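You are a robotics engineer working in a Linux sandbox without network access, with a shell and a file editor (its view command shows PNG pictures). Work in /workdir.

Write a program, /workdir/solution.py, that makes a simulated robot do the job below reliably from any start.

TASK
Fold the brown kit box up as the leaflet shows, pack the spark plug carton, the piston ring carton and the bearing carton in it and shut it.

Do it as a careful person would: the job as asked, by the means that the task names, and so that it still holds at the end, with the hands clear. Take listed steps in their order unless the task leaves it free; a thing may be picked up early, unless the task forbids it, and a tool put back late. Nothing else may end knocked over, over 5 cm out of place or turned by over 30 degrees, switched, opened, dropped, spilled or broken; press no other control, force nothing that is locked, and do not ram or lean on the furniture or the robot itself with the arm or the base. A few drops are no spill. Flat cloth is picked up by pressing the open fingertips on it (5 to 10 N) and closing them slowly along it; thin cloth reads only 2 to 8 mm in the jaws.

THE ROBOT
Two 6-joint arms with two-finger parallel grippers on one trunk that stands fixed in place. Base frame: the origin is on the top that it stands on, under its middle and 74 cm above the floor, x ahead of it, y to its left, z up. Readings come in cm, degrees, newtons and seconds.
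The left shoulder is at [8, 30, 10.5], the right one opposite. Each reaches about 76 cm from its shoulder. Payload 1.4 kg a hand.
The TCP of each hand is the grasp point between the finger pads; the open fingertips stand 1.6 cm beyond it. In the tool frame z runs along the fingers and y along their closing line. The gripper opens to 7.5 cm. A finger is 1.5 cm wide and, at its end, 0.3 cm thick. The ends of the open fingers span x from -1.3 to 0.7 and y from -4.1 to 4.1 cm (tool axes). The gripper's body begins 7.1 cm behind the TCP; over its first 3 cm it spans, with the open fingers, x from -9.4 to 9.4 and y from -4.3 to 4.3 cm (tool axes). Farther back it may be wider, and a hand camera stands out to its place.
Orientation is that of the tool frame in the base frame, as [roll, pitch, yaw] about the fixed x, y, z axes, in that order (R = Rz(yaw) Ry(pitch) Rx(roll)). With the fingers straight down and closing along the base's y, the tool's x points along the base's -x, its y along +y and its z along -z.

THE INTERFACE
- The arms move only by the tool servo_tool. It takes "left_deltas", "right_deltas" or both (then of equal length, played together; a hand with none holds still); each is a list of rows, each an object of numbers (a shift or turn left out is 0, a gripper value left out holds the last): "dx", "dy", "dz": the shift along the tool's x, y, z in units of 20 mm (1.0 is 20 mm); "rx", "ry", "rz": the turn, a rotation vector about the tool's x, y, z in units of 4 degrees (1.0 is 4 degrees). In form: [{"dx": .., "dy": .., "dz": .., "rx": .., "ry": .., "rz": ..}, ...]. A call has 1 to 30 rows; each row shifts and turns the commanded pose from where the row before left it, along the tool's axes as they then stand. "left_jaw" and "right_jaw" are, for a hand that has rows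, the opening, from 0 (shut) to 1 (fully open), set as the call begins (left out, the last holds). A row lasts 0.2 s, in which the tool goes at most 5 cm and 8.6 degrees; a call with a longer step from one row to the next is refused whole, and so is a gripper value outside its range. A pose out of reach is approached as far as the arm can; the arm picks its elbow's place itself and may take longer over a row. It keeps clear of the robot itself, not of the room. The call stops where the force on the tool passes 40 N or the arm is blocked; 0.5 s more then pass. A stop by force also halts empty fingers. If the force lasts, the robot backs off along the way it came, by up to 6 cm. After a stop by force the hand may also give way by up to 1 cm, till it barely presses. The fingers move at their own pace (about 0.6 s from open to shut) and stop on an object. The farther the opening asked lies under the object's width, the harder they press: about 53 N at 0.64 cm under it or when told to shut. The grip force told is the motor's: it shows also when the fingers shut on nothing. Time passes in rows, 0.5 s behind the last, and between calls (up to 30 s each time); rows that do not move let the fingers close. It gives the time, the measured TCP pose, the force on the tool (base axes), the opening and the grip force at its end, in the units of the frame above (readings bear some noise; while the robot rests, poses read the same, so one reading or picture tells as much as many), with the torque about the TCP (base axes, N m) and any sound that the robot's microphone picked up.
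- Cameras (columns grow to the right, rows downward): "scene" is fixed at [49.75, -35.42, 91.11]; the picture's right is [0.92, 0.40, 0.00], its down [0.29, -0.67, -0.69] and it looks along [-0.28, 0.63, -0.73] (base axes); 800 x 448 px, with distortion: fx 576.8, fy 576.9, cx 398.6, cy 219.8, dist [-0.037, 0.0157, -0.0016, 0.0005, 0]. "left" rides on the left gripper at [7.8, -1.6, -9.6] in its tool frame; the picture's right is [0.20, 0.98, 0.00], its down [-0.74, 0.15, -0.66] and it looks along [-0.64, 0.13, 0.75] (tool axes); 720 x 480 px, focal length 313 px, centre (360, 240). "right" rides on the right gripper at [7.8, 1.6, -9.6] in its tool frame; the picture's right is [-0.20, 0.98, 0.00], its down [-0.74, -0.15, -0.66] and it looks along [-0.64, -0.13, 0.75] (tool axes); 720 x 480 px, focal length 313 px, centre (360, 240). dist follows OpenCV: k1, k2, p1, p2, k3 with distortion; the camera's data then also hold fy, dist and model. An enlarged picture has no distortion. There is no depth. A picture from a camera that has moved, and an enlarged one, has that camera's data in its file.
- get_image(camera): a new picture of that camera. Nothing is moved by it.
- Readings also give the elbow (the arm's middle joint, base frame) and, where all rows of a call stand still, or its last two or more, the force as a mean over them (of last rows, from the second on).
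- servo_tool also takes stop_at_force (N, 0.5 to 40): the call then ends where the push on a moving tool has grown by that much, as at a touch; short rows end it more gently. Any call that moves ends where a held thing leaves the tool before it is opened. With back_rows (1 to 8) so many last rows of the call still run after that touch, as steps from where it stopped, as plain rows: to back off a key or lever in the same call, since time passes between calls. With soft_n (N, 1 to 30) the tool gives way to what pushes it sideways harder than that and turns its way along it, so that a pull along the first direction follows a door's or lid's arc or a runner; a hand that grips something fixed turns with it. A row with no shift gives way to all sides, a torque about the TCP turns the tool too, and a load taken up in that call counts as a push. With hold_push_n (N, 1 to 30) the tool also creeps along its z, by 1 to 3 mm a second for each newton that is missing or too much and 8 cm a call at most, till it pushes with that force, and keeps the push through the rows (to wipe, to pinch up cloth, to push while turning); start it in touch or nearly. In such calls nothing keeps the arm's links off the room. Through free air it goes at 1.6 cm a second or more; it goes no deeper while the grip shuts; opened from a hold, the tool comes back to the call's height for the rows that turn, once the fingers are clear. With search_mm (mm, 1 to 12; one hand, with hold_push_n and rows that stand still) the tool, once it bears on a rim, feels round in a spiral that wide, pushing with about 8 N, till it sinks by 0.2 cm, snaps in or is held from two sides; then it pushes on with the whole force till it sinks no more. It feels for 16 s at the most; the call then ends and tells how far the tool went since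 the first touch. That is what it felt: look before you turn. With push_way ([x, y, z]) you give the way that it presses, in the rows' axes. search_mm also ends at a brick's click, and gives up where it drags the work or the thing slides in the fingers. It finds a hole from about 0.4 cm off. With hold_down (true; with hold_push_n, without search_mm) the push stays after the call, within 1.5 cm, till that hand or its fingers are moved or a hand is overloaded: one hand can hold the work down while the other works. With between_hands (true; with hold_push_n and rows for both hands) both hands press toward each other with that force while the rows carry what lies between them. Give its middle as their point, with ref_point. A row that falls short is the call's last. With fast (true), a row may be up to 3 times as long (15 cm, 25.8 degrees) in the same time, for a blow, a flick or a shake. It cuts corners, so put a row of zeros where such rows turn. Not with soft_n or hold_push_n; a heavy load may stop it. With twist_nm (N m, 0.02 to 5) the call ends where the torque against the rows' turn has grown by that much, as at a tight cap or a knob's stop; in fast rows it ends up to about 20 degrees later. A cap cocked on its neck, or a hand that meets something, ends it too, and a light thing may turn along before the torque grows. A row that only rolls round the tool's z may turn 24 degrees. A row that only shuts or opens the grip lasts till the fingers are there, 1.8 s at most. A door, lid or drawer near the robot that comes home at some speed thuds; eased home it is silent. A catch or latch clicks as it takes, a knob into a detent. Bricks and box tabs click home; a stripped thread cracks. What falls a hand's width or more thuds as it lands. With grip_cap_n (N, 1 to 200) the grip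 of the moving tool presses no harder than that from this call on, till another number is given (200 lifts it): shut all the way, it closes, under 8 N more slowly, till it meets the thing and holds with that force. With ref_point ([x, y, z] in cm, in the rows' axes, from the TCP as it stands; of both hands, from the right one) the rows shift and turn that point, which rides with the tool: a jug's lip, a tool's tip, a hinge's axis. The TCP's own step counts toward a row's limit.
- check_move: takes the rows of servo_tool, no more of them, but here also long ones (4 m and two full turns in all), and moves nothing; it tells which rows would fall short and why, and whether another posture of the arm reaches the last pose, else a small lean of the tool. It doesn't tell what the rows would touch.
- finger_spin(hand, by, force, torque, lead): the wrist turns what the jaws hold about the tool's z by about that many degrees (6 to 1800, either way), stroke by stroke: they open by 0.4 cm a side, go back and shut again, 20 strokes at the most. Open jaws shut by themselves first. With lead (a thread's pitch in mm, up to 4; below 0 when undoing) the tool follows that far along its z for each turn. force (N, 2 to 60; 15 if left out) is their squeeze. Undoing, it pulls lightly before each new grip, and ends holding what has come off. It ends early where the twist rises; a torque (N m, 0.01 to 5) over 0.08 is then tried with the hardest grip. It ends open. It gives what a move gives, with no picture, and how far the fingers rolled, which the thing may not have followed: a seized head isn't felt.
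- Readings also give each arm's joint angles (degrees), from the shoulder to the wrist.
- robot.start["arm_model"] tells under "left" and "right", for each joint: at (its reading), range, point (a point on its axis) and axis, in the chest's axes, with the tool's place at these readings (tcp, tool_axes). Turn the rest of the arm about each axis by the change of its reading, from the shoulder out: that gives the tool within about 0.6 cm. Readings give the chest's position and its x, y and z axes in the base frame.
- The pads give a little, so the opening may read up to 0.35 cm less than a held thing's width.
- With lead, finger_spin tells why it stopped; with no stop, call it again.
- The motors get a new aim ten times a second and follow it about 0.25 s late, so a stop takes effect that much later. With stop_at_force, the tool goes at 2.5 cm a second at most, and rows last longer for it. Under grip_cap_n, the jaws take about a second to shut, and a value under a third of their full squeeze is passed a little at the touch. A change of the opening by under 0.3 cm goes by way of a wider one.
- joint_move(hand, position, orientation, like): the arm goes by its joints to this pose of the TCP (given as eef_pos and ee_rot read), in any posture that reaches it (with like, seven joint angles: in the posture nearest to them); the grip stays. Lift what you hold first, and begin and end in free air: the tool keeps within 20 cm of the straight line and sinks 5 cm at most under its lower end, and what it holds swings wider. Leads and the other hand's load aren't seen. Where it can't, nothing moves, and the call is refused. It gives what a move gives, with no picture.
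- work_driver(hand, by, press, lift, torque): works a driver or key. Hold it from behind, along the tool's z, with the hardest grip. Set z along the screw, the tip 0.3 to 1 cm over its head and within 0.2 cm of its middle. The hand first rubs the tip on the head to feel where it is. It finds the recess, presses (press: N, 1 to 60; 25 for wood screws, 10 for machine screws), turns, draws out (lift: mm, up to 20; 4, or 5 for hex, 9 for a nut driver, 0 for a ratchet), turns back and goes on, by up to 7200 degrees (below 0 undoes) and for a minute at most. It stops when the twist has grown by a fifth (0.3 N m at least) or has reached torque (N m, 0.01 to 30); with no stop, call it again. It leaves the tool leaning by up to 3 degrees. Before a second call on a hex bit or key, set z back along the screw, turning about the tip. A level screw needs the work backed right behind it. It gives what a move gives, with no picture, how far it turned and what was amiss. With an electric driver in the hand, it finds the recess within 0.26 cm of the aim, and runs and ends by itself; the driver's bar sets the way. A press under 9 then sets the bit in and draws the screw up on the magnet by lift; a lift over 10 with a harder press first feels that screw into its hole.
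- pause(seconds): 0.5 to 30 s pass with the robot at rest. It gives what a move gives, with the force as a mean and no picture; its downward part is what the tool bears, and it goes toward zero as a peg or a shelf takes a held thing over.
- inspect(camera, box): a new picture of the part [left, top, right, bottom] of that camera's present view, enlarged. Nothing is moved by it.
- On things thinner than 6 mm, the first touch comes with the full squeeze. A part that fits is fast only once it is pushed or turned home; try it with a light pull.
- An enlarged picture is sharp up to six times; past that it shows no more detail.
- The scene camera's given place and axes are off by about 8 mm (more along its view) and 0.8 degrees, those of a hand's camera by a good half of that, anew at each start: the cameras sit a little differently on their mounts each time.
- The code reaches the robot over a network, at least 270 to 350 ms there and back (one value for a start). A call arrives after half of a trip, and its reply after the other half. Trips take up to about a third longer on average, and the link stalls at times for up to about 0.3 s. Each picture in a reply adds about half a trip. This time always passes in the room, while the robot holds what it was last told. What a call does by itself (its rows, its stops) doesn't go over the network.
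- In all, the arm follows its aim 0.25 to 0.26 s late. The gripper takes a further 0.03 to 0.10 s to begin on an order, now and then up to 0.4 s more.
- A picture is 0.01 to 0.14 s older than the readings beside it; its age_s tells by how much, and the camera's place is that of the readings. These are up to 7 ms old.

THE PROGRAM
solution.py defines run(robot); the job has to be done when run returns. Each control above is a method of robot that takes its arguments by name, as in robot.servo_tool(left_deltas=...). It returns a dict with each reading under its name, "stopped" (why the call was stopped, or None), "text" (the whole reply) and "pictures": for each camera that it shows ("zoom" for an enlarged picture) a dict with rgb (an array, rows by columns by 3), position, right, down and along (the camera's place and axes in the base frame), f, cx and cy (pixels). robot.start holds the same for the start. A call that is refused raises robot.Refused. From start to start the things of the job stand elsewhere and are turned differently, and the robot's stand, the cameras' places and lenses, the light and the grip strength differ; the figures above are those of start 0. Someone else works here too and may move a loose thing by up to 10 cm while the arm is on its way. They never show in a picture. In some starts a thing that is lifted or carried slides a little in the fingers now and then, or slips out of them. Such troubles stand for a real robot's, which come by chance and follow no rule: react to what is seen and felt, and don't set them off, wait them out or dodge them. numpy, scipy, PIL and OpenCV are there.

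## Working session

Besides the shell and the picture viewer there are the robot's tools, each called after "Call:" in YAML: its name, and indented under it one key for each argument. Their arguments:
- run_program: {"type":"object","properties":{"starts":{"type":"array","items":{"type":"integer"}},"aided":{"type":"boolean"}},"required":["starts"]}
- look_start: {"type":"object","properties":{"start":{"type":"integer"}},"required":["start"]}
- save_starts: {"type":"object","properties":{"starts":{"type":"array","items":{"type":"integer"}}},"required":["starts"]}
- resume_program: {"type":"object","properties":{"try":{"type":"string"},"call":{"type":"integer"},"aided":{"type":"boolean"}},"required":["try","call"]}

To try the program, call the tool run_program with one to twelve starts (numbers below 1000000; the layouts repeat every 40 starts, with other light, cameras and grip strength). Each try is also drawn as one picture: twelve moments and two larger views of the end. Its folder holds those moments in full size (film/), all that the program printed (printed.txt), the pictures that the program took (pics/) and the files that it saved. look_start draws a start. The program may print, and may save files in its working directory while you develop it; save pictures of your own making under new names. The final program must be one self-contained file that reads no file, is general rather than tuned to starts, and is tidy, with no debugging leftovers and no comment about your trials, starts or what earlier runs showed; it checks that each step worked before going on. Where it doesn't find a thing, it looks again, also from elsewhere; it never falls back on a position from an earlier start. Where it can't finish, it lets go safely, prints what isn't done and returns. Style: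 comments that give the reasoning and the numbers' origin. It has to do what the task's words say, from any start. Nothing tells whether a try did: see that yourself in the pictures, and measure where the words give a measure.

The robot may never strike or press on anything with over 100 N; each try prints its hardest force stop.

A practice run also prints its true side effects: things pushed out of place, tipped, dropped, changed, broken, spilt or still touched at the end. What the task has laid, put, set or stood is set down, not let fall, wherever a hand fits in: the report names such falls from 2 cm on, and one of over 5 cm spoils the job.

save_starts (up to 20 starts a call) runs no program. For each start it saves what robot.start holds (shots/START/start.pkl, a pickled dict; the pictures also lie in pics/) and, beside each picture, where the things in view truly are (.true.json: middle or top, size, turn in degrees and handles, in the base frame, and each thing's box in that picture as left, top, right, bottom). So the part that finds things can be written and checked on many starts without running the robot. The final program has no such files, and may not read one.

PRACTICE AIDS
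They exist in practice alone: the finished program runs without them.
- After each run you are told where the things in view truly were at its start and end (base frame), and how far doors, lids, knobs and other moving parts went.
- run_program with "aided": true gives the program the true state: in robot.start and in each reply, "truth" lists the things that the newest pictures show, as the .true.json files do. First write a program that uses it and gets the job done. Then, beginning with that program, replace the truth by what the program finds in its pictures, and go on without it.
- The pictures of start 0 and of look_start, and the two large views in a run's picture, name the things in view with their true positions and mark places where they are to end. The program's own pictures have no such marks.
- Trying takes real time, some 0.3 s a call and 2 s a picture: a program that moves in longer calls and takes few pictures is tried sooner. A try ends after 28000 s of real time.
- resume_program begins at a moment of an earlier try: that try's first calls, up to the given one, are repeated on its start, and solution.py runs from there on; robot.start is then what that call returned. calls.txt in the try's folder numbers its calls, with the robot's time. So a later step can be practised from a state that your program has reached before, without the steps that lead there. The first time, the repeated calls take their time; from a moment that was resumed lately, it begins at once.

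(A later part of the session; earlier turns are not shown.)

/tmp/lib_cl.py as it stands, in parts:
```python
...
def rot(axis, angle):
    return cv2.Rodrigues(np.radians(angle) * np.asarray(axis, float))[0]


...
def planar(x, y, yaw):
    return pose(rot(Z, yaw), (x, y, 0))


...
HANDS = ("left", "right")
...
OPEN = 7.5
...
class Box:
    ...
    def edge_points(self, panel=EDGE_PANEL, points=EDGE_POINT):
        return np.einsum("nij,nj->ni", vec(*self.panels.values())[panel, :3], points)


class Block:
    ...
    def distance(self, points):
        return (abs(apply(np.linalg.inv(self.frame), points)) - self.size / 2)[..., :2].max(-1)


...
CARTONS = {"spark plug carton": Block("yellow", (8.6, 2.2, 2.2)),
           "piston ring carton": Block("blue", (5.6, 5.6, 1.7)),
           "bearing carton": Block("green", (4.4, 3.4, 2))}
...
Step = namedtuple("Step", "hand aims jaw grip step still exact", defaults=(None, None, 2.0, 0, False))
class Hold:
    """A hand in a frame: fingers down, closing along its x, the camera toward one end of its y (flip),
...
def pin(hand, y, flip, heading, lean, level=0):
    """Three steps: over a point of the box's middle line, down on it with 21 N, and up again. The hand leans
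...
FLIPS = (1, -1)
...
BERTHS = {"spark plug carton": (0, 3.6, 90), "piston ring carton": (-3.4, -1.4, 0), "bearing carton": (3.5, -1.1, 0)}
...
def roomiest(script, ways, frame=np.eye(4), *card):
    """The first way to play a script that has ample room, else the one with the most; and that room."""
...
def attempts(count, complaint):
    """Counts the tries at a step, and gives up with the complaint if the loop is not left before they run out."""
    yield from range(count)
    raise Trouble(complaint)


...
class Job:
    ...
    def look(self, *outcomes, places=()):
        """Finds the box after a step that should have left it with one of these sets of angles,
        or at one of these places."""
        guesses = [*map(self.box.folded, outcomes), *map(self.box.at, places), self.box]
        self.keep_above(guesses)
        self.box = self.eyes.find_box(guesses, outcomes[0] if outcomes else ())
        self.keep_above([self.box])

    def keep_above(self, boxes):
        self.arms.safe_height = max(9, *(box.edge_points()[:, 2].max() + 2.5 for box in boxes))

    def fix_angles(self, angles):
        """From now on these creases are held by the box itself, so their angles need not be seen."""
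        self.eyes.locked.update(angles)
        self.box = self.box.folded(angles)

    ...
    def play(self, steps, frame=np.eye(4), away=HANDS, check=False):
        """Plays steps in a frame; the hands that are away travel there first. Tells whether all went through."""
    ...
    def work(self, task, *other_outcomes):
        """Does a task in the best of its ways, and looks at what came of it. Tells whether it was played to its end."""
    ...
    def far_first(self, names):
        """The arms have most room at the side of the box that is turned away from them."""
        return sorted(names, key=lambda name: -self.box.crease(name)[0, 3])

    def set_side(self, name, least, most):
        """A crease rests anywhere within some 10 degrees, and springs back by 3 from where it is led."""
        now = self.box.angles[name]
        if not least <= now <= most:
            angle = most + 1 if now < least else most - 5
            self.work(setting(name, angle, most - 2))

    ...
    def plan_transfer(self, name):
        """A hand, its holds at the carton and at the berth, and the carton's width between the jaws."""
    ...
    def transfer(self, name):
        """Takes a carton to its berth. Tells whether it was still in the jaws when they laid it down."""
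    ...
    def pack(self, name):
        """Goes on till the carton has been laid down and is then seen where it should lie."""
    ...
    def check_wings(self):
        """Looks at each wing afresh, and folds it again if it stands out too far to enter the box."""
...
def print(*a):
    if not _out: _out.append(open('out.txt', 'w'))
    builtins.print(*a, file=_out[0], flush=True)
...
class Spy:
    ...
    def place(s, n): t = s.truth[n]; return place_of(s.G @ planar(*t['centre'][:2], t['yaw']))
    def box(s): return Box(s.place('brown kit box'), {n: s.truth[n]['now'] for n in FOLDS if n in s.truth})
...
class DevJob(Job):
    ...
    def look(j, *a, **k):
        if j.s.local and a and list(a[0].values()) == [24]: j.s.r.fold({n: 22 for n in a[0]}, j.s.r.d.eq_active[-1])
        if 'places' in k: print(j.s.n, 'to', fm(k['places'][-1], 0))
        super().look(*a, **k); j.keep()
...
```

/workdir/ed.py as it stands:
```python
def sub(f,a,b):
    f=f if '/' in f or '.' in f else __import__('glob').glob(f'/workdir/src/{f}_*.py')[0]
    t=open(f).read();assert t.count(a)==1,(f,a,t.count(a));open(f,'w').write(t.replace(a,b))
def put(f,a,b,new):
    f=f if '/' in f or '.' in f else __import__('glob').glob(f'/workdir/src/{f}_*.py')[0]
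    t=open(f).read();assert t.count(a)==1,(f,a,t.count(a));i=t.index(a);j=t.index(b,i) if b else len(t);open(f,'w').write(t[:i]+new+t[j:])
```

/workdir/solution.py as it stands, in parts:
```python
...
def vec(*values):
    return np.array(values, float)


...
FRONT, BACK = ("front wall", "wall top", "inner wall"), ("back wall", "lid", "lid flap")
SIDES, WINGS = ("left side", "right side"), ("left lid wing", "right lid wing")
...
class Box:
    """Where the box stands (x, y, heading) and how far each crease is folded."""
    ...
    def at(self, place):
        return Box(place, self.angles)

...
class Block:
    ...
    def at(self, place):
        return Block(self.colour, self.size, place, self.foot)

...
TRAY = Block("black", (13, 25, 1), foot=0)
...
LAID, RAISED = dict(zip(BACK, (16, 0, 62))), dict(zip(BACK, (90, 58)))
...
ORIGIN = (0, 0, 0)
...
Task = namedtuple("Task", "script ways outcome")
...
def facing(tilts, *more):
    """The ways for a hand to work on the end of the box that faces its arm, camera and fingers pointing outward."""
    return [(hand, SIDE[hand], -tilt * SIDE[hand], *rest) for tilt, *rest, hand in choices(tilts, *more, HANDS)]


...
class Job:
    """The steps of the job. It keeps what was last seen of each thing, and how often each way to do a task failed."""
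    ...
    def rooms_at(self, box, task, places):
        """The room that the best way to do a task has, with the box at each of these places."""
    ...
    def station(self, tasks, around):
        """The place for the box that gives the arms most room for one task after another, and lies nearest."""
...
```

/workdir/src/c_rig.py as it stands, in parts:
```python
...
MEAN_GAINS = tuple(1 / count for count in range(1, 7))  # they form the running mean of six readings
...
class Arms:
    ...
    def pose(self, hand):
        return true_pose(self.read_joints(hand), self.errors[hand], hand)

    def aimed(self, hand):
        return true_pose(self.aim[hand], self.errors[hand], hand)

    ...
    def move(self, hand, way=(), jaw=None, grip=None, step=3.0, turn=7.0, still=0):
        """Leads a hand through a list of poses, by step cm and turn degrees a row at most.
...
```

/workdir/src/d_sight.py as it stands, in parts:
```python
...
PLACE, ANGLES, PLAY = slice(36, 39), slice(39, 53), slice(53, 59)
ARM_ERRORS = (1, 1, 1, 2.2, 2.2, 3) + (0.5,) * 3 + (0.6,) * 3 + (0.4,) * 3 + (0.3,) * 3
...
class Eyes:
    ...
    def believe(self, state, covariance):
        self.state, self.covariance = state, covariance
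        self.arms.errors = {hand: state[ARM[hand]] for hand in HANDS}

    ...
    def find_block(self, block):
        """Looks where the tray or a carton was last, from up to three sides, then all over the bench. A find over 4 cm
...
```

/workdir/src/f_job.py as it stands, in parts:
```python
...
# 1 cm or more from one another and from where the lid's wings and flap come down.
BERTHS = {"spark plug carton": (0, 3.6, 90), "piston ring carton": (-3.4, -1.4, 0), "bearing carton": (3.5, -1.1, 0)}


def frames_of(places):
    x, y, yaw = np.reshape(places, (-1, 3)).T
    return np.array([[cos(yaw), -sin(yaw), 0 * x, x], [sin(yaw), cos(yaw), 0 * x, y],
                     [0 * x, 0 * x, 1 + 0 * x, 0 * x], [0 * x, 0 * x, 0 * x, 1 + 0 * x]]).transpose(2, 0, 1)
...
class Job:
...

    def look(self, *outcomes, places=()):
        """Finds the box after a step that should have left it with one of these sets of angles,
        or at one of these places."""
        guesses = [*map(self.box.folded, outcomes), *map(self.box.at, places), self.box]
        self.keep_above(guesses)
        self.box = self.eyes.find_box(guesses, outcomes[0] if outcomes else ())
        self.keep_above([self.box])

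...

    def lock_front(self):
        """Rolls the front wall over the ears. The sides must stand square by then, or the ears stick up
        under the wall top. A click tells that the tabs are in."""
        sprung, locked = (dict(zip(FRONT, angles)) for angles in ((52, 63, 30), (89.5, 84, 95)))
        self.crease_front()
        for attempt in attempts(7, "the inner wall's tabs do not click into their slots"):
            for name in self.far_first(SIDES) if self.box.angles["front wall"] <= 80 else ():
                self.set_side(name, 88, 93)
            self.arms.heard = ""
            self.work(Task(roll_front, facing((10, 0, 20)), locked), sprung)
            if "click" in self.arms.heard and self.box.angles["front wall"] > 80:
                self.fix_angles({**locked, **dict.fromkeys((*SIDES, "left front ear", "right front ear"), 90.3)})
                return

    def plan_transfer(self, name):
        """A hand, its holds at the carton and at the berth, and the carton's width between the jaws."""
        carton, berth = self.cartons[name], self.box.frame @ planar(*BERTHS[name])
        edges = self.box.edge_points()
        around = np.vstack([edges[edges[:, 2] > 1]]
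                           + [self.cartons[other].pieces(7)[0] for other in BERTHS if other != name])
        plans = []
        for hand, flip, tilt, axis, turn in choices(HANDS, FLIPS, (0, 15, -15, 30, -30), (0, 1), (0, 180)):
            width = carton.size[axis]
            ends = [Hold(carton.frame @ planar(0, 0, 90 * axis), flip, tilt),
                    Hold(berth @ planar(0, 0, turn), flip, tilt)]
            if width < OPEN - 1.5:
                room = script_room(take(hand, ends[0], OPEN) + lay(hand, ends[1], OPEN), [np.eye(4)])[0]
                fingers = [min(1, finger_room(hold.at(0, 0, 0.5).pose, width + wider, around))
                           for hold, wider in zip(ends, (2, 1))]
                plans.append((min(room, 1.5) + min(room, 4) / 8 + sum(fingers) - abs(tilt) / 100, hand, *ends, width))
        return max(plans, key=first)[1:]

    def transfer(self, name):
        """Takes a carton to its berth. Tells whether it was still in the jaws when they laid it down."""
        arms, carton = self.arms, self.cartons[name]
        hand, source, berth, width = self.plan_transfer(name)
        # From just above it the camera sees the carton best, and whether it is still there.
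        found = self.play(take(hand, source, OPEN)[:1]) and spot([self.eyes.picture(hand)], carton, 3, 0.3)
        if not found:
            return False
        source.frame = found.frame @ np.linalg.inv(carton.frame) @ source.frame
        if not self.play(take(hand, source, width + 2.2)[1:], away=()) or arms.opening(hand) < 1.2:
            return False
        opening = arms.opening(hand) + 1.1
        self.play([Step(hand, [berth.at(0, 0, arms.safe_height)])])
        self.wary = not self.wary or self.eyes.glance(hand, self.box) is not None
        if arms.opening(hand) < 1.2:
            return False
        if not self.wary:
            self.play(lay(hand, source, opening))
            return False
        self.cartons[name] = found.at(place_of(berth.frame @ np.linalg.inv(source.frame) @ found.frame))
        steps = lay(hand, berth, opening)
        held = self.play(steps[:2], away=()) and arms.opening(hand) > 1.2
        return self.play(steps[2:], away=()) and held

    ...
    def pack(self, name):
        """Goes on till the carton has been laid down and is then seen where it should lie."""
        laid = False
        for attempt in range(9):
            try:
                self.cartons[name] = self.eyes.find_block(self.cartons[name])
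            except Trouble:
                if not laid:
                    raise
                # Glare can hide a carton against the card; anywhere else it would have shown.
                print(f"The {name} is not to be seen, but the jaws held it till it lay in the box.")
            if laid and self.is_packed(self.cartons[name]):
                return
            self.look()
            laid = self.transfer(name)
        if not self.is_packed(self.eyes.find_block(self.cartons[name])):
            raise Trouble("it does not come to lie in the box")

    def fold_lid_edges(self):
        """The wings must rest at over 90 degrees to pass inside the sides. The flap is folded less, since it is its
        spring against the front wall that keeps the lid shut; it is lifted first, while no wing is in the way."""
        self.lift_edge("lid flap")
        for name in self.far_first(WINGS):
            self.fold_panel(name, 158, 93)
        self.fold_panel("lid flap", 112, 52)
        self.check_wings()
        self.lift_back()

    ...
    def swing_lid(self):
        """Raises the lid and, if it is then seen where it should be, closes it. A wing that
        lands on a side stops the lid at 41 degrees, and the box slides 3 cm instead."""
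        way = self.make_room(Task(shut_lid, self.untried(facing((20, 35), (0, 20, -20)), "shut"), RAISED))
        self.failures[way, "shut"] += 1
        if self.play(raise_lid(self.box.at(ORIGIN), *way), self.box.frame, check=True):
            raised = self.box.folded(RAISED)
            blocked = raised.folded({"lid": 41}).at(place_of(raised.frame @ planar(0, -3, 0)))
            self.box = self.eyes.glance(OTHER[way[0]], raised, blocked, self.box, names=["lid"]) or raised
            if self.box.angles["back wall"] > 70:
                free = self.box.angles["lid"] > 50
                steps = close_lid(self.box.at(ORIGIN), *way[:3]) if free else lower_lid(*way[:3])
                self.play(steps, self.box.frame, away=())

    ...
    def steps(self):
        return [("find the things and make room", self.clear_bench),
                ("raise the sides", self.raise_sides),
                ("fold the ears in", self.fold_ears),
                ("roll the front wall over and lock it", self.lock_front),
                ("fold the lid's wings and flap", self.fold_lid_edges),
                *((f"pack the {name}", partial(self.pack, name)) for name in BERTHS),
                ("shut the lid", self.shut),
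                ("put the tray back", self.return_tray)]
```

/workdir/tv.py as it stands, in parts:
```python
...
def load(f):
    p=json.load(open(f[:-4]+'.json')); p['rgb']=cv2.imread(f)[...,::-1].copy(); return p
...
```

Call:
resume_program:
  try: "071_start276"
  call: 700
  aided: true

```text
start 276: the program ran to its end; ended at 1816 s after 28 calls; force stops 0; side effects: kit tray was pushed out of place; picture: runs/074_start276/film.png
truly, at the start (base frame, cm): brown kit box middle [22.0, -19.8, 0.2], turned 95.0 degrees; spark plug carton middle [26.0, 17.0, 1.5], turned 6.0 degrees; brown kit box inside top [21.8, -19.9, 0.3], turned 95.0 degrees; piston ring carton middle [26.9, 9.2, 1.3], turned 6.0 degrees; bearing carton middle [27.8, 0.9, 1.4], turned 6.0 degrees; brown kit box left front ear middle [32.5, -30.8, 0.2], turned to -0.0 degrees (shut 90.0, open 0.0); brown kit box inner wall middle [37.5, -18.5, 0.2], turned to -0.0 degrees (shut 90.0, open 0.0); brown kit box wall top middle [34.5, -18.8, 0.2], turned to -0.0 degrees (shut 90.0, open 0.0); brown kit box front wall middle [31.6, -19.0, 0.2], turned to -0.0 degrees (shut 90.0, open 0.0); brown kit box left side middle [23.0, -31.6, 0.2], turned to -0.0 degrees (shut 90.0, open 0.0); spares tray middle [26.9, 8.8, 0.5], turned 6.0 degrees; brown kit box right front ear middle [30.5, -7.3, 0.2], turned to -0.0 degrees (shut 90.0, open 0.0); brown kit box left back ear middle [13.6, -32.4, 0.2], turned to 0.0 degrees (shut 90.0, open 0.0); brown kit box right side middle [21.0, -8.1, 0.2], turned to -0.0 degrees (shut 90.0, open 0.0); brown kit box back wall middle [12.5, -20.7, 0.2], turned to -0.0 degrees (shut 90.0, open 0.0); brown kit box right back ear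 middle [11.5, -8.9, 0.2], turned to 0.0 degrees (shut 90.0, open 0.0)
truly, at the end (base frame, cm): brown kit box middle [23.5, 5.6, 0.2], turned -169.0 degrees; spark plug carton middle [23.0, 2.1, 1.4], turned 11.0 degrees; brown kit box inside top [23.5, 5.4, 0.3], turned -169.0 degrees; piston ring carton middle [26.2, 7.9, 1.2], turned 101.0 degrees; bearing carton middle [19.2, 6.5, 1.3], turned -77.0 degrees; brown kit box left side middle [32.4, 7.3, 2.8], turned to 91.4 degrees (shut 90.0, open 0.0); brown kit box left back ear middle [30.7, 0.5, 2.7], turned to 94.3 degrees (shut 90.0, open 0.0); brown kit box left front ear middle [28.3, 13.2, 2.7], turned to 89.6 degrees (shut 90.0, open 0.0); brown kit box wall top middle [22.2, 12.1, 5.5], turned to 81.9 degrees (shut 90.0, open 0.0); brown kit box inner wall middle [22.3, 11.7, 2.9], turned to 97.3 degrees (shut 90.0, open 0.0); brown kit box front wall middle [22.2, 12.4, 2.8], turned to 89.5 degrees (shut 90.0, open 0.0); brown kit box back wall middle [25.2, -3.6, 1.0], turned to 19.6 degrees (shut 90.0, open 0.0); brown kit box left lid wing middle [35.3, -10.1, 5.9], turned to 92.5 degrees (shut 90.0, open 0.0); brown kit box right back ear middle [18.6, -1.9, 2.7], turned to 91.8 degrees (shut 90.0, open 0.0); brown kit box right side middle [14.5, 3.9, 2.8], turned to 91.4 degrees (shut 90.0, open 0.0); brown kit box lid middle [26.9, -12.1, 3.9], turned to -1.5 degrees (shut 90.0, open 0.0)
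truly, parts that move: brown kit box left front ear turns from 90 (shut) to 0 (open) degrees: -0 at the start, -0 to 89.6 on the way, 89.6 at the end; brown kit box inner wall turns from 90 (shut) to 0 (open) degrees: -0 at the start, -0 to 97.4 on the way, 97.3 at the end; brown kit box wall top turns from 90 (shut) to 0 (open) degrees: -0 at the start, -0 to 81.9 on the way, 81.9 at the end; brown kit box front wall turns from 90 (shut) to 0 (open) degrees: -0 at the start, -0 to 89.5 on the way, 89.5 at the end; brown kit box left side turns from 90 (shut) to 0 (open) degrees: -0 at the start, -0 to 91.5 on the way, 91.4 at the end; brown kit box right front ear turns from 90 (shut) to 0 (open) degrees: -0 at the start, -0 to -0 on the way, -0 at the end; brown kit box left back ear turns from 90 (shut) to 0 (open) degrees: 0 at the start, 0 to 94.3 on the way, 94.3 at the end; brown kit box right side turns from 90 (shut) to 0 (open) degrees: -0 at the start, -0 to 91.4 on the way, 91.4 at the end
-165.0 0 ls=91.5 rs=91.4 lfe=89.6 fw=89.5 wt=81.9 iw=97.3 
3 [-2.8, 1.2, -1.6] [27.6, 6.0, 0.2] -165.0 0 ls=91.5 rs=91.4 lfe=89.6 fw=89.5 wt=81.9 iw=97.3 
(28, 6, -172)
1 [0.8, 0.1, -0.2] [27.6, 6.0, 0.2] -165.0 0 ls=91.5 rs=91.4 lfe=89.6 fw=89.5 wt=81.9 iw=97.3 
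3 [1.1, -1.2, 1.2] [27.6, 6.0, 0.2] -165.0 0 ls=91.5 rs=91.4 lfe=89.6 fw=89.5 wt=81.9 iw=97.3 
4 [0.3, 1.3, 2.5] [27.8, 6.0, 0.2] -165.0 0 ls=91.5 rs=91.4 lfe=89.6 fw=89.5 wt=81.9 iw=97.3 
4 [-1.8, 1.4, -0.3] [27.4, 5.4, 0.2] -172.0 1 ls=91.5 rs=91.4 lfe=89.6 fw=89.5 wt=81.9 iw=97.3 
2 [-0.1, 0.1, 0.5] [27.4, 5.4, 0.2] -172.0 0 ls=91.4 rs=91.4 lfe=89.6 fw=89.5 wt=81.9 iw=97.3 
3 [-1.6, 0.7, -0.5] [27.4, 5.4, 0.2] -172.0 0 ls=91.4 rs=91.4 lfe=89.6 fw=89.5 wt=81.9 iw=97.3 
(27, 9, -172)
1 [-1.6, 1.4, -0.6] [27.4, 5.4, 0.2] -172.0 0 ls=91.4 rs=91.4 lfe=89.6 fw=89.5 wt=81.9 iw=97.3 
3 [0.7, -0.1, 0.6] [27.4, 5.4, 0.2] -172.0 0 ls=91.4 rs=91.4 lfe=89.6 fw=89.5 wt=81.9 iw=97.3 
4 [-0.2, -0.4, 1.5] [27.8, 5.6, 0.2] -172.0 0 ls=91.5 rs=91.4 lfe=89.6 fw=89.5 wt=81.9 iw=97.3 
4 [3.1, -3.2, 0.6] [26.5, 8.5, 0.2] -171.0 0 ls=91.5 rs=91.4 lfe=89.6 fw=89.5 wt=81.9 iw=97.3 
2 [-0.4, 0.6, -1.1] [26.5, 8.5, 0.2] -171.0 0 ls=91.5 rs=91.4 lfe=89.6 fw=89.5 wt=81.9 iw=97.3 
3 [-0.4, -0.2, -1.2] [26.5, 8.5, 0.2] -171.0 0 ls=91.5 rs=91.4 lfe=89.6 fw=89.5 wt=81.9 iw=97.3 
(27, 4, -160)
1 [0.1, 0.2, -0.7] [26.5, 8.5, 0.2] -171.0 0 ls=91.5 rs=91.4 lfe=89.6 fw=89.5 wt=81.9 iw=97.3 
3 [-0.4, -0.6, 0.4] [26.5, 8.5, 0.2] -171.0 0 ls=91.5 rs=91.4 lfe=89.6 fw=89.5 wt=81.9 iw=97.3 
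4 [0.2, 0.3, 1.8] [26.9, 8.7, 0.2] -172.0 0 ls=91.5 rs=91.4 lfe=89.6 fw=89.5 wt=81.9 iw=97.3 
6 [-1.6, 3.2, 0.1] [26.5, 3.9, 0.2] -162.0 0 ls=91.5 rs=91.4 lfe=89.6 fw=89.5 wt=81.9 iw=97.3 
2 [-1.0, 0.7, 0.3] [26.5, 3.9, 0.2] -162.0 0 ls=91.5 rs=91.4 lfe=89.6 fw=89.5 wt=81.9 iw=97.3 
3 [-2.0, 1.1, -0.8] [26.5, 3.9, 0.2] -162.0 0 ls=91.5 rs=91.4 lfe=89.6 fw=89.5 wt=81.9 iw=97.3 
(24, 6, -170)
1 [-1.2, -0.4, 0.4] [26.5, 3.9, 0.2] -162.0 0 ls=91.5 rs=91.4 lfe=89.6 fw=89.5 wt=81.9 iw=97.3 
3 [-0.2, -0.3, 0.6] [26.5, 3.9, 0.2] -162.0 0 ls=91.5 rs=91.4 lfe=89.6 fw=89.5 wt=81.9 iw=97.3 
4 [0.3, 0.5, 2.5] [26.9, 3.9, 0.2] -161.0 0 ls=91.5 rs=91.4 lfe=89.6 fw=89.5 wt=81.9 iw=97.3 
5 [2.7, -0.9, 0.2] [23.5, 5.6, 0.2] -169.0 0 ls=91.4 rs=91.4 lfe=89.6 fw=89.5 wt=81.9 iw=97.3 
2 [1.1, -1.3, 0.2] [23.5, 5.6, 0.2] -169.0 0 ls=91.4 rs=91.4 lfe=89.6 fw=89.5 wt=81.9 iw=97.3 
3 [-0.2, 0.2, -1.4] [23.5, 5.6, 0.2] -169.0 0 ls=91.4 rs=91.4 lfe=89.6 fw=89.5 wt=81.9 iw=97.3
```

```bash
cd /workdir && cp old/final_071.py solution.py && cat olq; cat ol.py | head -60; ls runs/*/log.pkl | tail -50 | tr '\n' ' '; cat src/b_box.py; grep -n "def best_angles" -A32 src/d_sight.py; grep -n "def wrist_gap" -A12 src/a_arm.py
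```

```text
#!/bin/bash
/workdir/ol "$@" | sed -E 's/ [lr][0-9]+\/[0-9]+\?*//g; s/ d\[-?0(\.[0-4])?,-?0(\.[0-4])?,-?[01](\.[0-9])?\]//g; s/[0-9]+ to \[[^]]*\]; //g; s/crease_over/co/g; s/pinch_up/pu/g'
runs/056_start35/log.pkl runs/056_start4/log.pkl runs/056_start6/log.pkl runs/057_start35/log.pkl runs/058_start41/log.pkl runs/058_start43/log.pkl runs/058_start45/log.pkl runs/058_start48/log.pkl runs/058_start50/log.pkl runs/058_start52/log.pkl runs/058_start53/log.pkl runs/058_start56/log.pkl runs/058_start57/log.pkl runs/058_start58/log.pkl runs/058_start60/log.pkl runs/058_start61/log.pkl runs/059_start0/log.pkl runs/060_start62/log.pkl runs/060_start63/log.pkl runs/060_start65/log.pkl runs/060_start66/log.pkl runs/060_start67/log.pkl runs/060_start70/log.pkl runs/060_start73/log.pkl runs/060_start74/log.pkl runs/060_start76/log.pkl runs/060_start77/log.pkl runs/060_start79/log.pkl runs/060_start96/log.pkl runs/062_start129/log.pkl runs/062_start69/log.pkl runs/062_start72/log.pkl runs/062_start80/log.pkl runs/062_start87/log.pkl runs/062_start95/log.pkl runs/063_start95/log.pkl runs/065_start169/log.pkl runs/065_start180/log.pkl runs/065_start181/log.pkl runs/065_start182/log.pkl runs/065_start183/log.pkl runs/065_start185/log.pkl runs/065_start186/log.pkl runs/065_start187/log.pkl runs/065_start189/log.pkl runs/065_start190/log.pkl runs/065_start192/log.pkl runs/065_start193/log.pkl runs/070_start231/log.pkl runs/070_start236/log.pkl 

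# ---------------------------------------------------------------- the things

# Measured on rectified pictures of the flat blank. Its frame stands under the middle of
# the floor, with y from the front wall to the lid. The creases lie in the card's mid-plane.
CARD = 0.3
HALF_WIDTH, HALF_DEPTH, WALL = 9.15, 6.9, 5.31


def both_halves(half):
    return half + [(-x, y) for x, y in reversed(half)]


def blank_panels():
    """name: (parent, middle of the crease, heading from the crease into the panel, outline)."""
    panels = {
        "floor": (None, (0, 0), 0, both_halves([(9.15, -6.9), (9.15, 6.9)])),
        "front wall": ("floor", (0, -6.9), -90, both_halves([(9.25, -12.21), (9.25, -6.9)])),
        "wall top": ("front wall", (0, -12.21), -90, both_halves([(8.85, -12.88), (8.85, -12.21)])),
        "inner wall": ("wall top", (0, -12.88), -90, both_halves([(8.55, -17.95), (8.82, -12.88)])),
        "back wall": ("floor", (0, 6.9), 90, both_halves([(9.15, 6.9), (9.15, 12.22)])),
        "lid": ("back wall", (0, 12.22), 90, both_halves([(8.68, 12.22), (8.68, 25.02)])),
        "lid flap": ("lid", (0, 25.02), 90, both_halves([(8.2, 25.02), (7.05, 29.5)])),
    }
    wall = vec((9.15, -6.57), (14.46, -6.57), (14.46, 6.57), (9.15, 6.57))
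    ear = vec((9.4, 6.57), (14.3, 6.57), (14.3, 10.55), (13.25, 12.55), (9.4, 12.55))
    wing = vec((8.7, 12.9), (10.3, 13.7), (11.7, 15.2), (13.2, 17.8), (13.2, 22.55), (8.7, 24.3))
    for side, s in (("left", -1), ("right", 1)):
        panels[f"{side} side"] = ("floor", (9.15 * s, 0), 90 - 90 * s, (wall * (s, 1))[::s])
        panels[f"{side} lid wing"] = ("lid", (8.68 * s, 20.2), 90 - 90 * s, (wing * (s, 1))[::s])
        for end, e in (("front", -1), ("back", 1)):
            panels[f"{side} {end} ear"] = (f"{side} side", (11.85 * s, 6.57 * e), 90 * e, (ear * (s, e))[::s * e])
    return panels


PANELS = blank_panels()
FOLDS = list(PANELS)[1:]
FRONT, BACK = ("front wall", "wall top", "inner wall"), ("back wall", "lid", "lid flap")
SIDES, WINGS = ("left side", "right side"), ("left lid wing", "right lid wing")
# A crease's frame: x into the unfolded panel, y along the crease, z to the inside of the box.
CREASES = {name: pose(rot(Z, heading), (*middle, CARD / 2)) for name, (_, middle, heading, _) in PANELS.items()}
WIDTHS = {name: max((outline - vec(*middle)) @ vec(cos(heading), sin(heading)))
          for name, (_, middle, heading, outline) in PANELS.items()}


def swung_by(names):
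    """For each panel, whether it moves when one of these creases is folded."""
    swung = {None: False}
    for name, (parent, *_) in PANELS.items():
        swung[name] = name in names or swung[parent]
    return np.array([swung[name] for name in PANELS])


def within(outline, points, margin=0):
    """Whether points lie in a convex outline that runs anticlockwise."""
    along = np.roll(outline, -1, 0) - outline
    outward = along[:, ::-1] * (1, -1) / np.linalg.norm(along, axis=1)[:, None]
    return (points @ outward.T < (outline * outward).sum(1) + margin).all(-1)


def edge_samples():
    """Points every 5 mm round each panel: the panel's number, the point, the way out and the crease there, or 0."""
    samples = []
    for number, (*_, outline) in enumerate(PANELS.values()):
        for start, end in zip(outline, np.roll(outline, -1, 0)):
            length = np.linalg.norm(end - start)
            outward = (end - start)[::-1] * (1, -1) / length
            for point in np.linspace(start, end, int(2 * length) + 1)[1:-1]:
                on_tab = point[1] < -17.9 and 3.1 < abs(point[0]) < 7
                crease = [max(number, other) for other, panel in enumerate(PANELS.values())
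                          if within(panel[3], point + 0.05 * outward)]
                if not on_tab:
                    samples.append((number, (*point, CARD / 2, 1), (*outward, 0, 0), sum(crease)))
    return map(np.array, zip(*samples))


EDGE_PANEL, EDGE_POINT, EDGE_OUTWARD, EDGE_CREASE = edge_samples()


class Box:
    """Where the box stands (x, y, heading) and how far each crease is folded."""
    colour, level, period = "brown", CARD, 360

    def __init__(self, place, angles=None):
        self.place = vec(*place)
        self.angles = {**dict.fromkeys(FOLDS, 0.0), **(angles or {})}
        self.frame = planar(*place)

    @cached_property
    def panels(self):
        """For each panel the pose that takes the points of the flat blank to where they are now."""
        panels = {"floor": self.frame}
        for name in FOLDS:
            fold = CREASES[name] @ pose(rot(-Y, self.angles[name])) @ np.linalg.inv(CREASES[name])
            panels[name] = panels[PANELS[name][0]] @ fold
        return panels

    def crease(self, name):
        return self.panels[PANELS[name][0]] @ CREASES[name]

    def at(self, place):
        return Box(place, self.angles)

    def folded(self, angles):
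        return Box(self.place, {**self.angles, **angles})

    def pieces(self, names=PANELS):
        return [apply(self.panels[name], np.insert(PANELS[name][3], 2, CARD / 2, 1)) for name in names]

    def standing(self, but=()):
        """Points along the edges that stand off the bench, but for those that move with the named creases.
        The wings are the lowest panels; the wrist just passes over one while it folds the other."""
        points = self.edge_points()[(EDGE_CREASE == 0) & ~swung_by((*but, *WINGS))[EDGE_PANEL]]
        return points[points[:, 2] > 1.5][::4]

    def edge_points(self, panel=EDGE_PANEL, points=EDGE_POINT):
        return np.einsum("nij,nj->ni", vec(*self.panels.values())[panel, :3], points)


class Block:
    """The tray or a carton; foot is the height that it lies at."""
    period = 90  # the turn after which it looks much the same

    def __init__(self, colour, size, place=(26, 0, 0), foot=0.3):
        self.colour, self.size, self.place, self.foot = colour, vec(*size), vec(*place), foot
        self.frame, self.level = planar(*place), foot + size[2] / 2

    def at(self, place):
        return Block(self.colour, self.size, place, self.foot)

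    def pieces(self, count=2):
        steps = np.linspace(-0.5, 0.5, count)
        return [apply(self.frame, choices(steps, steps, (0, 1)) * self.size + self.foot * Z)]

    def distance(self, points):
        return (abs(apply(np.linalg.inv(self.frame), points)) - self.size / 2)[..., :2].max(-1)


TRAY = Block("black", (13, 25, 1), foot=0)
CARTONS = {"spark plug carton": Block("yellow", (8.6, 2.2, 2.2)),
           "piston ring carton": Block("blue", (5.6, 5.6, 1.7)),
           "bearing carton": Block("green", (4.4, 3.4, 2))}
210:def best_angles(view, box, names):
211-    """Tries each of these creases through its range, with a little favour for the angle that was expected."""
212-    expected = box.angles
213-    for name in names + names[:-1]:
214-        low = -45 if "ear" in name else -3
215-        box = max((box.folded({name: angle}) for angle in (box.angles[name], *range(low, 112, 3))),
216-                  key=lambda each: view.likeness(each) - min(abs(each.angles[name] - expected[name]) / 8, 4))
217-    return box
218-
219-
220-# ---------------------------------------------------------------- keeping track
221-
222-# What is estimated. For each arm the errors of its joints' zeros, of its root and of its camera's seat;
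223-# the box's place and folds; and the play of the joints in the newest picture.
224-ARM = {"left": slice(0, 18), "right": slice(18, 36)}
225-PLACE, ANGLES, PLAY = slice(36, 39), slice(39, 53), slice(53, 59)
226-ARM_ERRORS = (1, 1, 1, 2.2, 2.2, 3) + (0.5,) * 3 + (0.6,) * 3 + (0.4,) * 3 + (0.3,) * 3
227-ANYWHERE = (10, 10, 30)
228-Fit = namedtuple("Fit", "state covariance box seen borne surprise")
229-
230-
231-def view_postures():
232-    """A spread of postures for looking; the wrist's pitch is drawn in place of its joint."""
233-    q = np.random.default_rng(0).uniform((-45, -20, 30, -15, 40, -100), (85, 70, 135, 55, 140, 100), (30000, 6))
234-    q[:, 3] = 180 - q[:, 1:4].sum(1)
235-    q = np.vstack([some[own_room(some, "left") > 2.5] for some in np.split(q, 60)])
236-    return q, link_frames(q, "left")[:, 6, 2] @ vec(0, 0, TIP, 1)
237-
238-
239-class Eyes:
240-    """Finds things with the hands' cameras. Every picture of the box also tells of the arms' errors, which a
241-    Kalman filter gathers, so the hands get more exact as the work goes on."""
242-
249:def wrist_gap(q, hand, points):
250-    """For each posture the gap between the wrist, with the gripper's body and the camera, and its own set of points."""
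251-    wrist = BULKY & (BALL_LINK > 3)
252-    return least_gap(points, ball_centres(q, hand)[:, wrist], BALL_RADIUS[wrist])
253-
254-
255-def finger_room(T, opening, points):
256-    """How far the nearest point lies outside the fingers. They are wedges,
257-    straight on the camera's side and slanted on the other."""
258-    x, y, z = apply(np.linalg.inv(T), points).T
259-    back, outside = TIP - z, abs(y) - opening / 2
260-    return np.max([-back, x - 0.7, -0.7 * (x + 0.6 + 0.9 * back), -outside, outside - 0.3 - 0.25 * back], 0).min()cat: ol.py: No such file or directory
```

```bash
cd /workdir && python3 - <<'E'
from solution import *
ang = {**dict(zip(FRONT, (40, 61, 58))), **dict.fromkeys((*SIDES, 'left front ear', 'right front ear'), 90.3), 'left back ear': 94, 'right back ear': 92}
for extra in ({}, {**LAID, **dict.fromkeys(WINGS, 92.6)}):
    j=Job(None,None); j.box=Box(vec(28,6,-164),{**ang,**extra}); j.tray=TRAY.at((29.2,30.6,90)); j.tray_hand='left'
    t=Task(roll_front, facing((10, 0, 20)), dict(zip(FRONT,(89.5,84,95))))
    g=j.station([t],j.box.place); print(g, j.rooms_at(j.box.at(ORIGIN),t,np.array([g,j.box.place])))
E
```

```text
[  28.    6. -180.] [3.67862926 0.6751595 ]
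[  30.    6. -172.] [3.53007802 0.6751595 ]
```

```bash
cd /workdir && cat ed.py; cat f231.py; cat cl.py; cat ol
```

```text
def sub(f,a,b):
    f=f if '/' in f or '.' in f else __import__('glob').glob(f'/workdir/src/{f}_*.py')[0]
    t=open(f).read();assert t.count(a)==1,(f,a,t.count(a));open(f,'w').write(t.replace(a,b))
def put(f,a,b,new):
    f=f if '/' in f or '.' in f else __import__('glob').glob(f'/workdir/src/{f}_*.py')[0]
    t=open(f).read();assert t.count(a)==1,(f,a,t.count(a));i=t.index(a);j=t.index(b,i) if b else len(t);open(f,'w').write(t[:i]+new+t[j:])
import pickle
from tv import *
def corrected(d,n,st,opening=3):
    f=glob.glob(f'{d}/pics/{n:03d}_*.png')[0]; h=f[:-4].split('_')[-1]; v=view(f,grey(d,h),opening); e=st[ARM[h]]
    v.reading=joints(v.camera@np.linalg.inv(v.lens.mount),h); v.camera=true_pose(v.reading,e,h)@v.lens.mount@misplaced(e[12:]); return v
def state(r):
    L=pickle.load(open(f'runs/{r}/log.pkl','rb')); return L['kept'][max(L['kept'])]['state']
if __name__=='__main__':
    st=state('070_start231'); d='runs/069_start231'; rows=[]
    for ns,g in (((63,65,68),(29.5,31,90)),((79,83),(29.5,31,90))):
        vs=[corrected(d,n,st) for n in ns]
        for k in range(1,len(vs)+1):
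            for use in (vs[:k],vs[k-1:k]):
                f,_=next(locate(use,TRAY.at(g),14,np.arange(-90,91,10),.4)); f,sc=next(locate(use,f,1.5,np.arange(-12,13,1.5),.15)); print(ns[:k],len(use),f.place.round(1),round(sc/len(use)**.5,2))
            v=vs[k-1]; im=v.rgb[...,::-1].astype('u1').copy(); cv2.polylines(im,[cv2.convexHull(v.pixels(f.pieces()[0]).astype('i4'))],True,(0,0,255),2)
            rows.append(np.vstack([im,np.dstack([127+127*v.shows('black')]*3)]))
    cv2.imwrite('v/a.png',cv2.resize(np.hstack(rows),None,fx=.36,fy=.36,interpolation=cv2.INTER_AREA))
import sys,pickle,glob,runpy,numpy as np,subprocess
def lib():
    subprocess.run(['/workdir/mk','','/dev/null','/tmp/lib_cl.py']);return runpy.run_path('/tmp/lib_cl.py')
def load(r,s):
    d=glob.glob(f'/workdir/runs/{int(r):03d}_*start{s}')[0];return d,pickle.load(open(d+'/log.pkl','rb'))
if __name__=='__main__':
    globals().update({k:v for k,v in lib().items() if not k.startswith('__') and k!='print'})
    for a in sys.argv[1:]:
        r,s,lo,hi=a.split(':')[:4];d,L=load(r,s);print(a);c0=L['call']
        for n in range(int(lo),int(hi)+1):
            e=L['log'][n-c0];p=L['log'][n-c0-1]
            if e['name']!='servo_tool': continue
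            K=L['kept'][max([k for k in L['kept'] if k<n] or [min(L['kept'])])];F=np.linalg.inv(planar(*K['box'][0]))
            for h in HANDS:
                R=e['read']
                if np.abs(np.subtract(R[h+'_eef_pos'],p['read'][h+'_eef_pos'])).max()<.02 and abs(R[h+'_opening']-p['read'][h+'_opening'])<.05 and np.linalg.norm(np.subtract(R[h+'_contact_force'],p['read'][h+'_contact_force']))<6: continue
                q=joints(pose(Rotation.from_euler('xyz',R[h+'_ee_rot'],degrees=True).as_matrix(),R[h+'_eef_pos']),h);T=F@true_pose(q,K['state'][ARM[h]],h);o=R[h+'_opening']
                print(' ',n,h[0],fm(apply(T,[(0,-o/2,TIP),(0,o/2,TIP)] if o>1 else (0,0,TIP)),2),'z',fm(T[:3,2],2),'o',o,'F',fm(F[:3,:3]@R[h+'_contact_force'],0),'T',fm(F[:3,:3]@R[h+'_ft_torque'],2),'g',round(R[h+'_grasp_force']),'q',fm(q,0))
#!/usr/bin/env python3
import sys,re,os,glob
# ol RUN:START[:from[:to]] | N (replica)
for a in sys.argv[1:]:
    p=a.split(':')
    f=f'/tmp/lj/{p[1]}/out.txt' if p[0]=='' else glob.glob(f'/workdir/runs/{int(p[0]):03d}_*start{p[1]}/out.txt')[0]
    lo,hi=(list(map(int,p[2:]))+[0,99999][len(p)-2:]);n=0;o=[]
    for l in open(f).read().split('\n'):
        m=re.match(r'\s*!? ?(\d+) ',l) or re.search(r'call (\d+)',l)
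        if m: n=int(m[1])
        if not lo<=n<=hi or l.startswith(('END','DONE')) or not l or (l.startswith('Backing') and ('stopped' in l or 'reach' in l)): continue
        l=re.sub(r' +z [\d.]+ 0$','',l)
        for x,y in (('move box to','MB'),('move tray to','MT'),(' look ',' '),(' room ',' '),(' left ',' L '),(' right ',' R '),('the force on the tool passed its limit at','force'),(' (the readings are from after the stop)',''),('; the commanded pose is now the measured one',''),('stopped in ',''),('the arm was ',''),(' (hand on something outside)','*'),('out of reach, approached as far as the arm can: ','OOR '),('(left hand)','L'),('(right hand)','R'),('  ! ','!'),('spot ','')): l=l.replace(x,y)
        o.append(l[:int(os.environ.get('W',170))])
    print(f'[{a}]','; '.join(o))
```

```bash
cd /workdir && python3 - <<'E'
from ed import *
sub('f','''"bearing carton": (3.5, -1.1, 0)}
''','''"bearing carton": (3.5, -1.1, 0)}
# The same on the tray, should they have to come out again: in a row, each on a third of its length.
TRAY_BERTHS = dict(zip(BERTHS, ((0, 0, 90), (0, -8, 0), (0, 8, 0))))
# The front wall's creases when its tabs are in their slots, and where they spring back to when not.
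LOCKED, SPRUNG = (dict(zip(FRONT, angles)) for angles in ((89.5, 84, 95), (52, 63, 30)))
''')
put('f','    def lock_front(self):','    def plan_transfer','''    def fix_front(self):
        """The locked front wall also holds its ears and the sides square."""
        self.fix_angles({**LOCKED, **dict.fromkeys((*SIDES, "left front ear", "right front ear"), 90.3)})

    def lock_front(self):
        """Rolls the front wall over the ears. The sides must stand square by then, or the ears stick up
        under the wall top. A click tells that the tabs are in."""
        for attempt in attempts(7, "the inner wall's tabs do not click into their slots"):
            for name in self.far_first(SIDES) if self.box.angles["front wall"] <= 80 else ():
                self.set_side(name, 88, 93)
            self.arms.heard = ""
            self.work(Task(roll_front, facing((10, 0, 20)), LOCKED), SPRUNG)
            if "click" in self.arms.heard and self.box.angles["front wall"] > 80:
                self.fix_front()
                return

    def front_holds(self):
        """Looks at the front wall afresh. It counts as sprung only if each of three looks finds it
        nearer to that than to upright."""
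        self.eyes.locked.clear()
        for count in (1, 2, 3):
            self.look(LOCKED, SPRUNG, count=count)
            if self.box.angles["front wall"] > 71:
                self.fix_front()
                return True
        return False

''')
sub('f','''    def look(self, *outcomes, places=()):
        """Finds the box after a step that should have left it with one of these sets of angles,
        or at one of these places."""''','''    def look(self, *outcomes, places=(), count=1):
        """Finds the box, from count sides or more, after a step that should have left it
        with one of these sets of angles, or at one of these places."""''')
sub('f','outcomes[0] if outcomes else ())','outcomes[0] if outcomes else (), count)')
sub('f','''    def plan_transfer(self, name):''','''    def plan_transfer(self, name, berth):''')
sub('f','''        carton, berth = self.cartons[name], self.box.frame @ planar(*BERTHS[name])
        edges = self.box.edge_points()
''','''        carton, edges = self.cartons[name], self.box.edge_points()
''')
sub('f','''    def transfer(self, name):
        """Takes a carton to its berth.''','''    def transfer(self, name, goal):
        """Takes a carton to the frame goal.''')
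sub('f','self.plan_transfer(name)','self.plan_transfer(name, goal)')
sub('f','laid = self.transfer(name)','laid = self.transfer(name, self.box.frame @ planar(*BERTHS[name]))')
sub('f','''    def fold_lid_edges(self):''','''    def unpack(self, name):
        for attempt in attempts(7, f"the {name} does not come out of the box"):
            self.cartons[name] = self.eyes.find_block(self.cartons[name])
            if self.tray.distance(self.cartons[name].frame[:3, 3]) < 0:
                return
            self.transfer(name, self.tray.frame @ planar(*TRAY_BERTHS[name]))

    def mend_front(self):
        """The inner wall sweeps the floor's front half as it rolls in, so the cartons wait on the tray meanwhile."""
        print("The front wall has sprung open and must be locked again.")
        self.tray = self.eyes.find_block(self.tray)
        for name in reversed(BERTHS):
            self.unpack(name)
        self.look(SPRUNG)
        self.lock_front()
        for name in BERTHS:
            self.pack(name)
        self.check_wings()

    def fold_lid_edges(self):''')
sub('f','''        self.failures[way, "shut"] += 1
''','''        if not self.front_holds():
            self.mend_front()
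            return
        self.failures[way, "shut"] += 1
''')
sub('f','''        """Raises the lid and, if it is then seen where it should be, closes it. A wing that
        lands on a side stops the lid at 41 degrees, and the box slides 3 cm instead."""''','''        """Raises the lid, if the front wall is still there to hold it, and closes it if it is then seen where it
        should be. A wing that lands on a side stops the lid at 41 degrees, and the box slides 3 cm instead."""''')
sub('f','''                ("roll the front wall over and lock it", self.lock_front),''','''                ("crease the front wall", self.crease_front),
                ("roll the front wall over and lock it", self.lock_front),''')
E
cat > x3.py <<'E'
def exp(s, a, j):
    e = j.eyes
    ang = {**LOCKED, **dict.fromkeys((*SIDES, 'left front ear', 'right front ear'), 90.3), 'left back ear': 94, 'right back ear': 92, **LAID, **dict.fromkeys(WINGS, 92.6)}
    j.box, j.tray, j.tray_home, j.tray_hand, s.G = Box((26.3, 8.3, -164), ang), TRAY.at((29.2, 30.6, 90)), vec(26.9, 8.8, 6), 'left', np.eye(4)
    j.cartons = {n: c.at(s.place(n)) for n, c in CARTONS.items()}; j.keep_above([j.box]); j.fix_front()
    st = np.zeros(PLAY.stop); st[[10, 28]] = -0.6; e.believe(st, np.diag(vec(*2 * ARM_ERRORS, *23 * (1,)) ** 2))
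    for h in HANDS: a.gains[h] = list(MEAN_GAINS)
    a.move('left', [pose(place=8 * Z) @ a.aimed('left')]); a.move('left', jaw=OPEN); a.move('right', jaw=OPEN)
    e.first_pictures = {h: [] for h in HANDS}
    j.look(count=8); j.look(count=6)
    print('holds', j.front_holds())
    *down, up = pin('right', 3.6, -1, 90, 42, 2.2); h = Hold(pose(rot(Z, 90)), -1, 0)
    opts = [(f, g) for f in FLIPS for g in FLIPS]
    def script(f, g):
        *down, up = pin('right', 3.6, f, 90, 42, 2.2); h = Hold(pose(rot(Z, 90)), g, 0)
        return down + [Step('left', [h.at(-4, 0, 9, -25)], jaw=0), Step('left', [h.at(-4, 0, 4.2, -25), h.at(-7, 0, 4.2, -25, push=(-18, 0, 0)), h.at(-10, 0, 9, -25), h.at(-10, 0, 12, -25)], step=1), up]
    way, room = roomiest(script, opts, j.box.frame); print(way, room)
    j.play(script(*way), j.box.frame)
    print('popped', [s.truth[n]['now'] for n in FRONT])
    j.step = 9
E
python3 - <<'E'
import pickle,base64,json,glob,numpy as np,sys
sys.path.insert(0,'old'); import final_071 as S
L=pickle.load(open('runs/070_start236/log.pkl','rb')); K=L['kept'][max(L['kept'])]
print({k:(v if np.size(v)<5 else np.shape(v)) for k,v in K['lenses']['left'].items()})
for h in S.HANDS:
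    J=json.load(open(glob.glob(f'runs/071_start276/pics/*_{h}.json')[0])); print(h,J['f'],J['cx'],J['cy'])
E
sed -n 1,60p src/d_sight.py
```

```text
{'mount': (4, 4), 'focal': 312.8, 'centre': array([359.5, 239.5]), 'shape': (480, 720)}
left 312.8 360.0 240.0
right 312.8 360.0 240.0


# ---------------------------------------------------------------- pictures

# Corners of a finger and of the gripper's body in the tool frame, to blank them out of the hand's own pictures.
FINGER = vec(*[(x, y, TIP - back) for x, thick, back in (
    (0.7, 0.4, 0), (-0.7, 0.4, 0), (0.8, 2, 5.6), (-5.9, 1, 5.6), (0.8, 2, 8.7), (-8, 2, 8.7)) for y in (0, thick)])
PALM = vec(*choices((-9.4, 1), (-4.5, 4.5), (-6.8, -11)))
LOAD = vec(*choices((-4, 4), (-0.5, 0.5), (-0.3, 2)))  # a carton in the jaws; y is in shares of their opening


def drawn(pieces, shape):
    mask = np.zeros(shape, np.uint8)
    for corners in pieces:
        cv2.fillConvexPoly(mask, cv2.convexHull((16 * corners).astype(np.int32)), 1, shift=4)
    return mask


def sampled(image, pixels):
    return cv2.remap(image, pixels.astype(np.float32), None, cv2.INTER_LINEAR)


def ramp(values, middle, width):
    return np.clip((values - middle) / width, -1, 1)


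def bench_colour(rgb):
    """Nearly all that is not bench is warmer than it, so the bench lies low in the order of warmth."""
    colours = rgb[::4, ::4].reshape(-1, 3) + 3.0
    colours = colours[(colours.max(1) < 235) & (colours.max(1) > 60)]
    colours /= colours.mean(1, keepdims=True)
    order = np.argsort(colours[:, 0] - colours[:, 2])
    return np.median(colours[order[len(order) // 7:len(order) // 3]], 0)


def camera_pose(picture):
    axes = Rotation.from_matrix(np.c_[picture["right"], picture["down"], picture["along"]]).as_matrix()
    return pose(axes, picture["position"])


class Lens:
    """A hand's camera as it is said to sit on the tool."""

    def __init__(self, picture, tool):
        self.mount = np.linalg.inv(tool) @ camera_pose(picture)
        self.focal, self.centre = picture["f"], vec(picture["cx"], picture["cy"]) - 0.5
        self.shape = picture["rgb"].shape[:2]

    def rays(self):
        """The unit rays through every fourth pixel."""
        pixels = np.moveaxis(np.indices(self.shape)[::-1, 2::4, 2::4], 0, 2)
        rays = np.insert(pixels - self.centre, 2, self.focal, 2)
        return rays / np.linalg.norm(rays, axis=2, keepdims=True)

    def pixels(self, points):
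        return points[..., :2] / np.maximum(points[..., 2:], 0.5) * self.focal + self.centre

    def past_gripper(self, opening, shut=False):
        """The part of the picture that the gripper and its load leave free."""
        finger = FINGER + opening / 2 * Y
```

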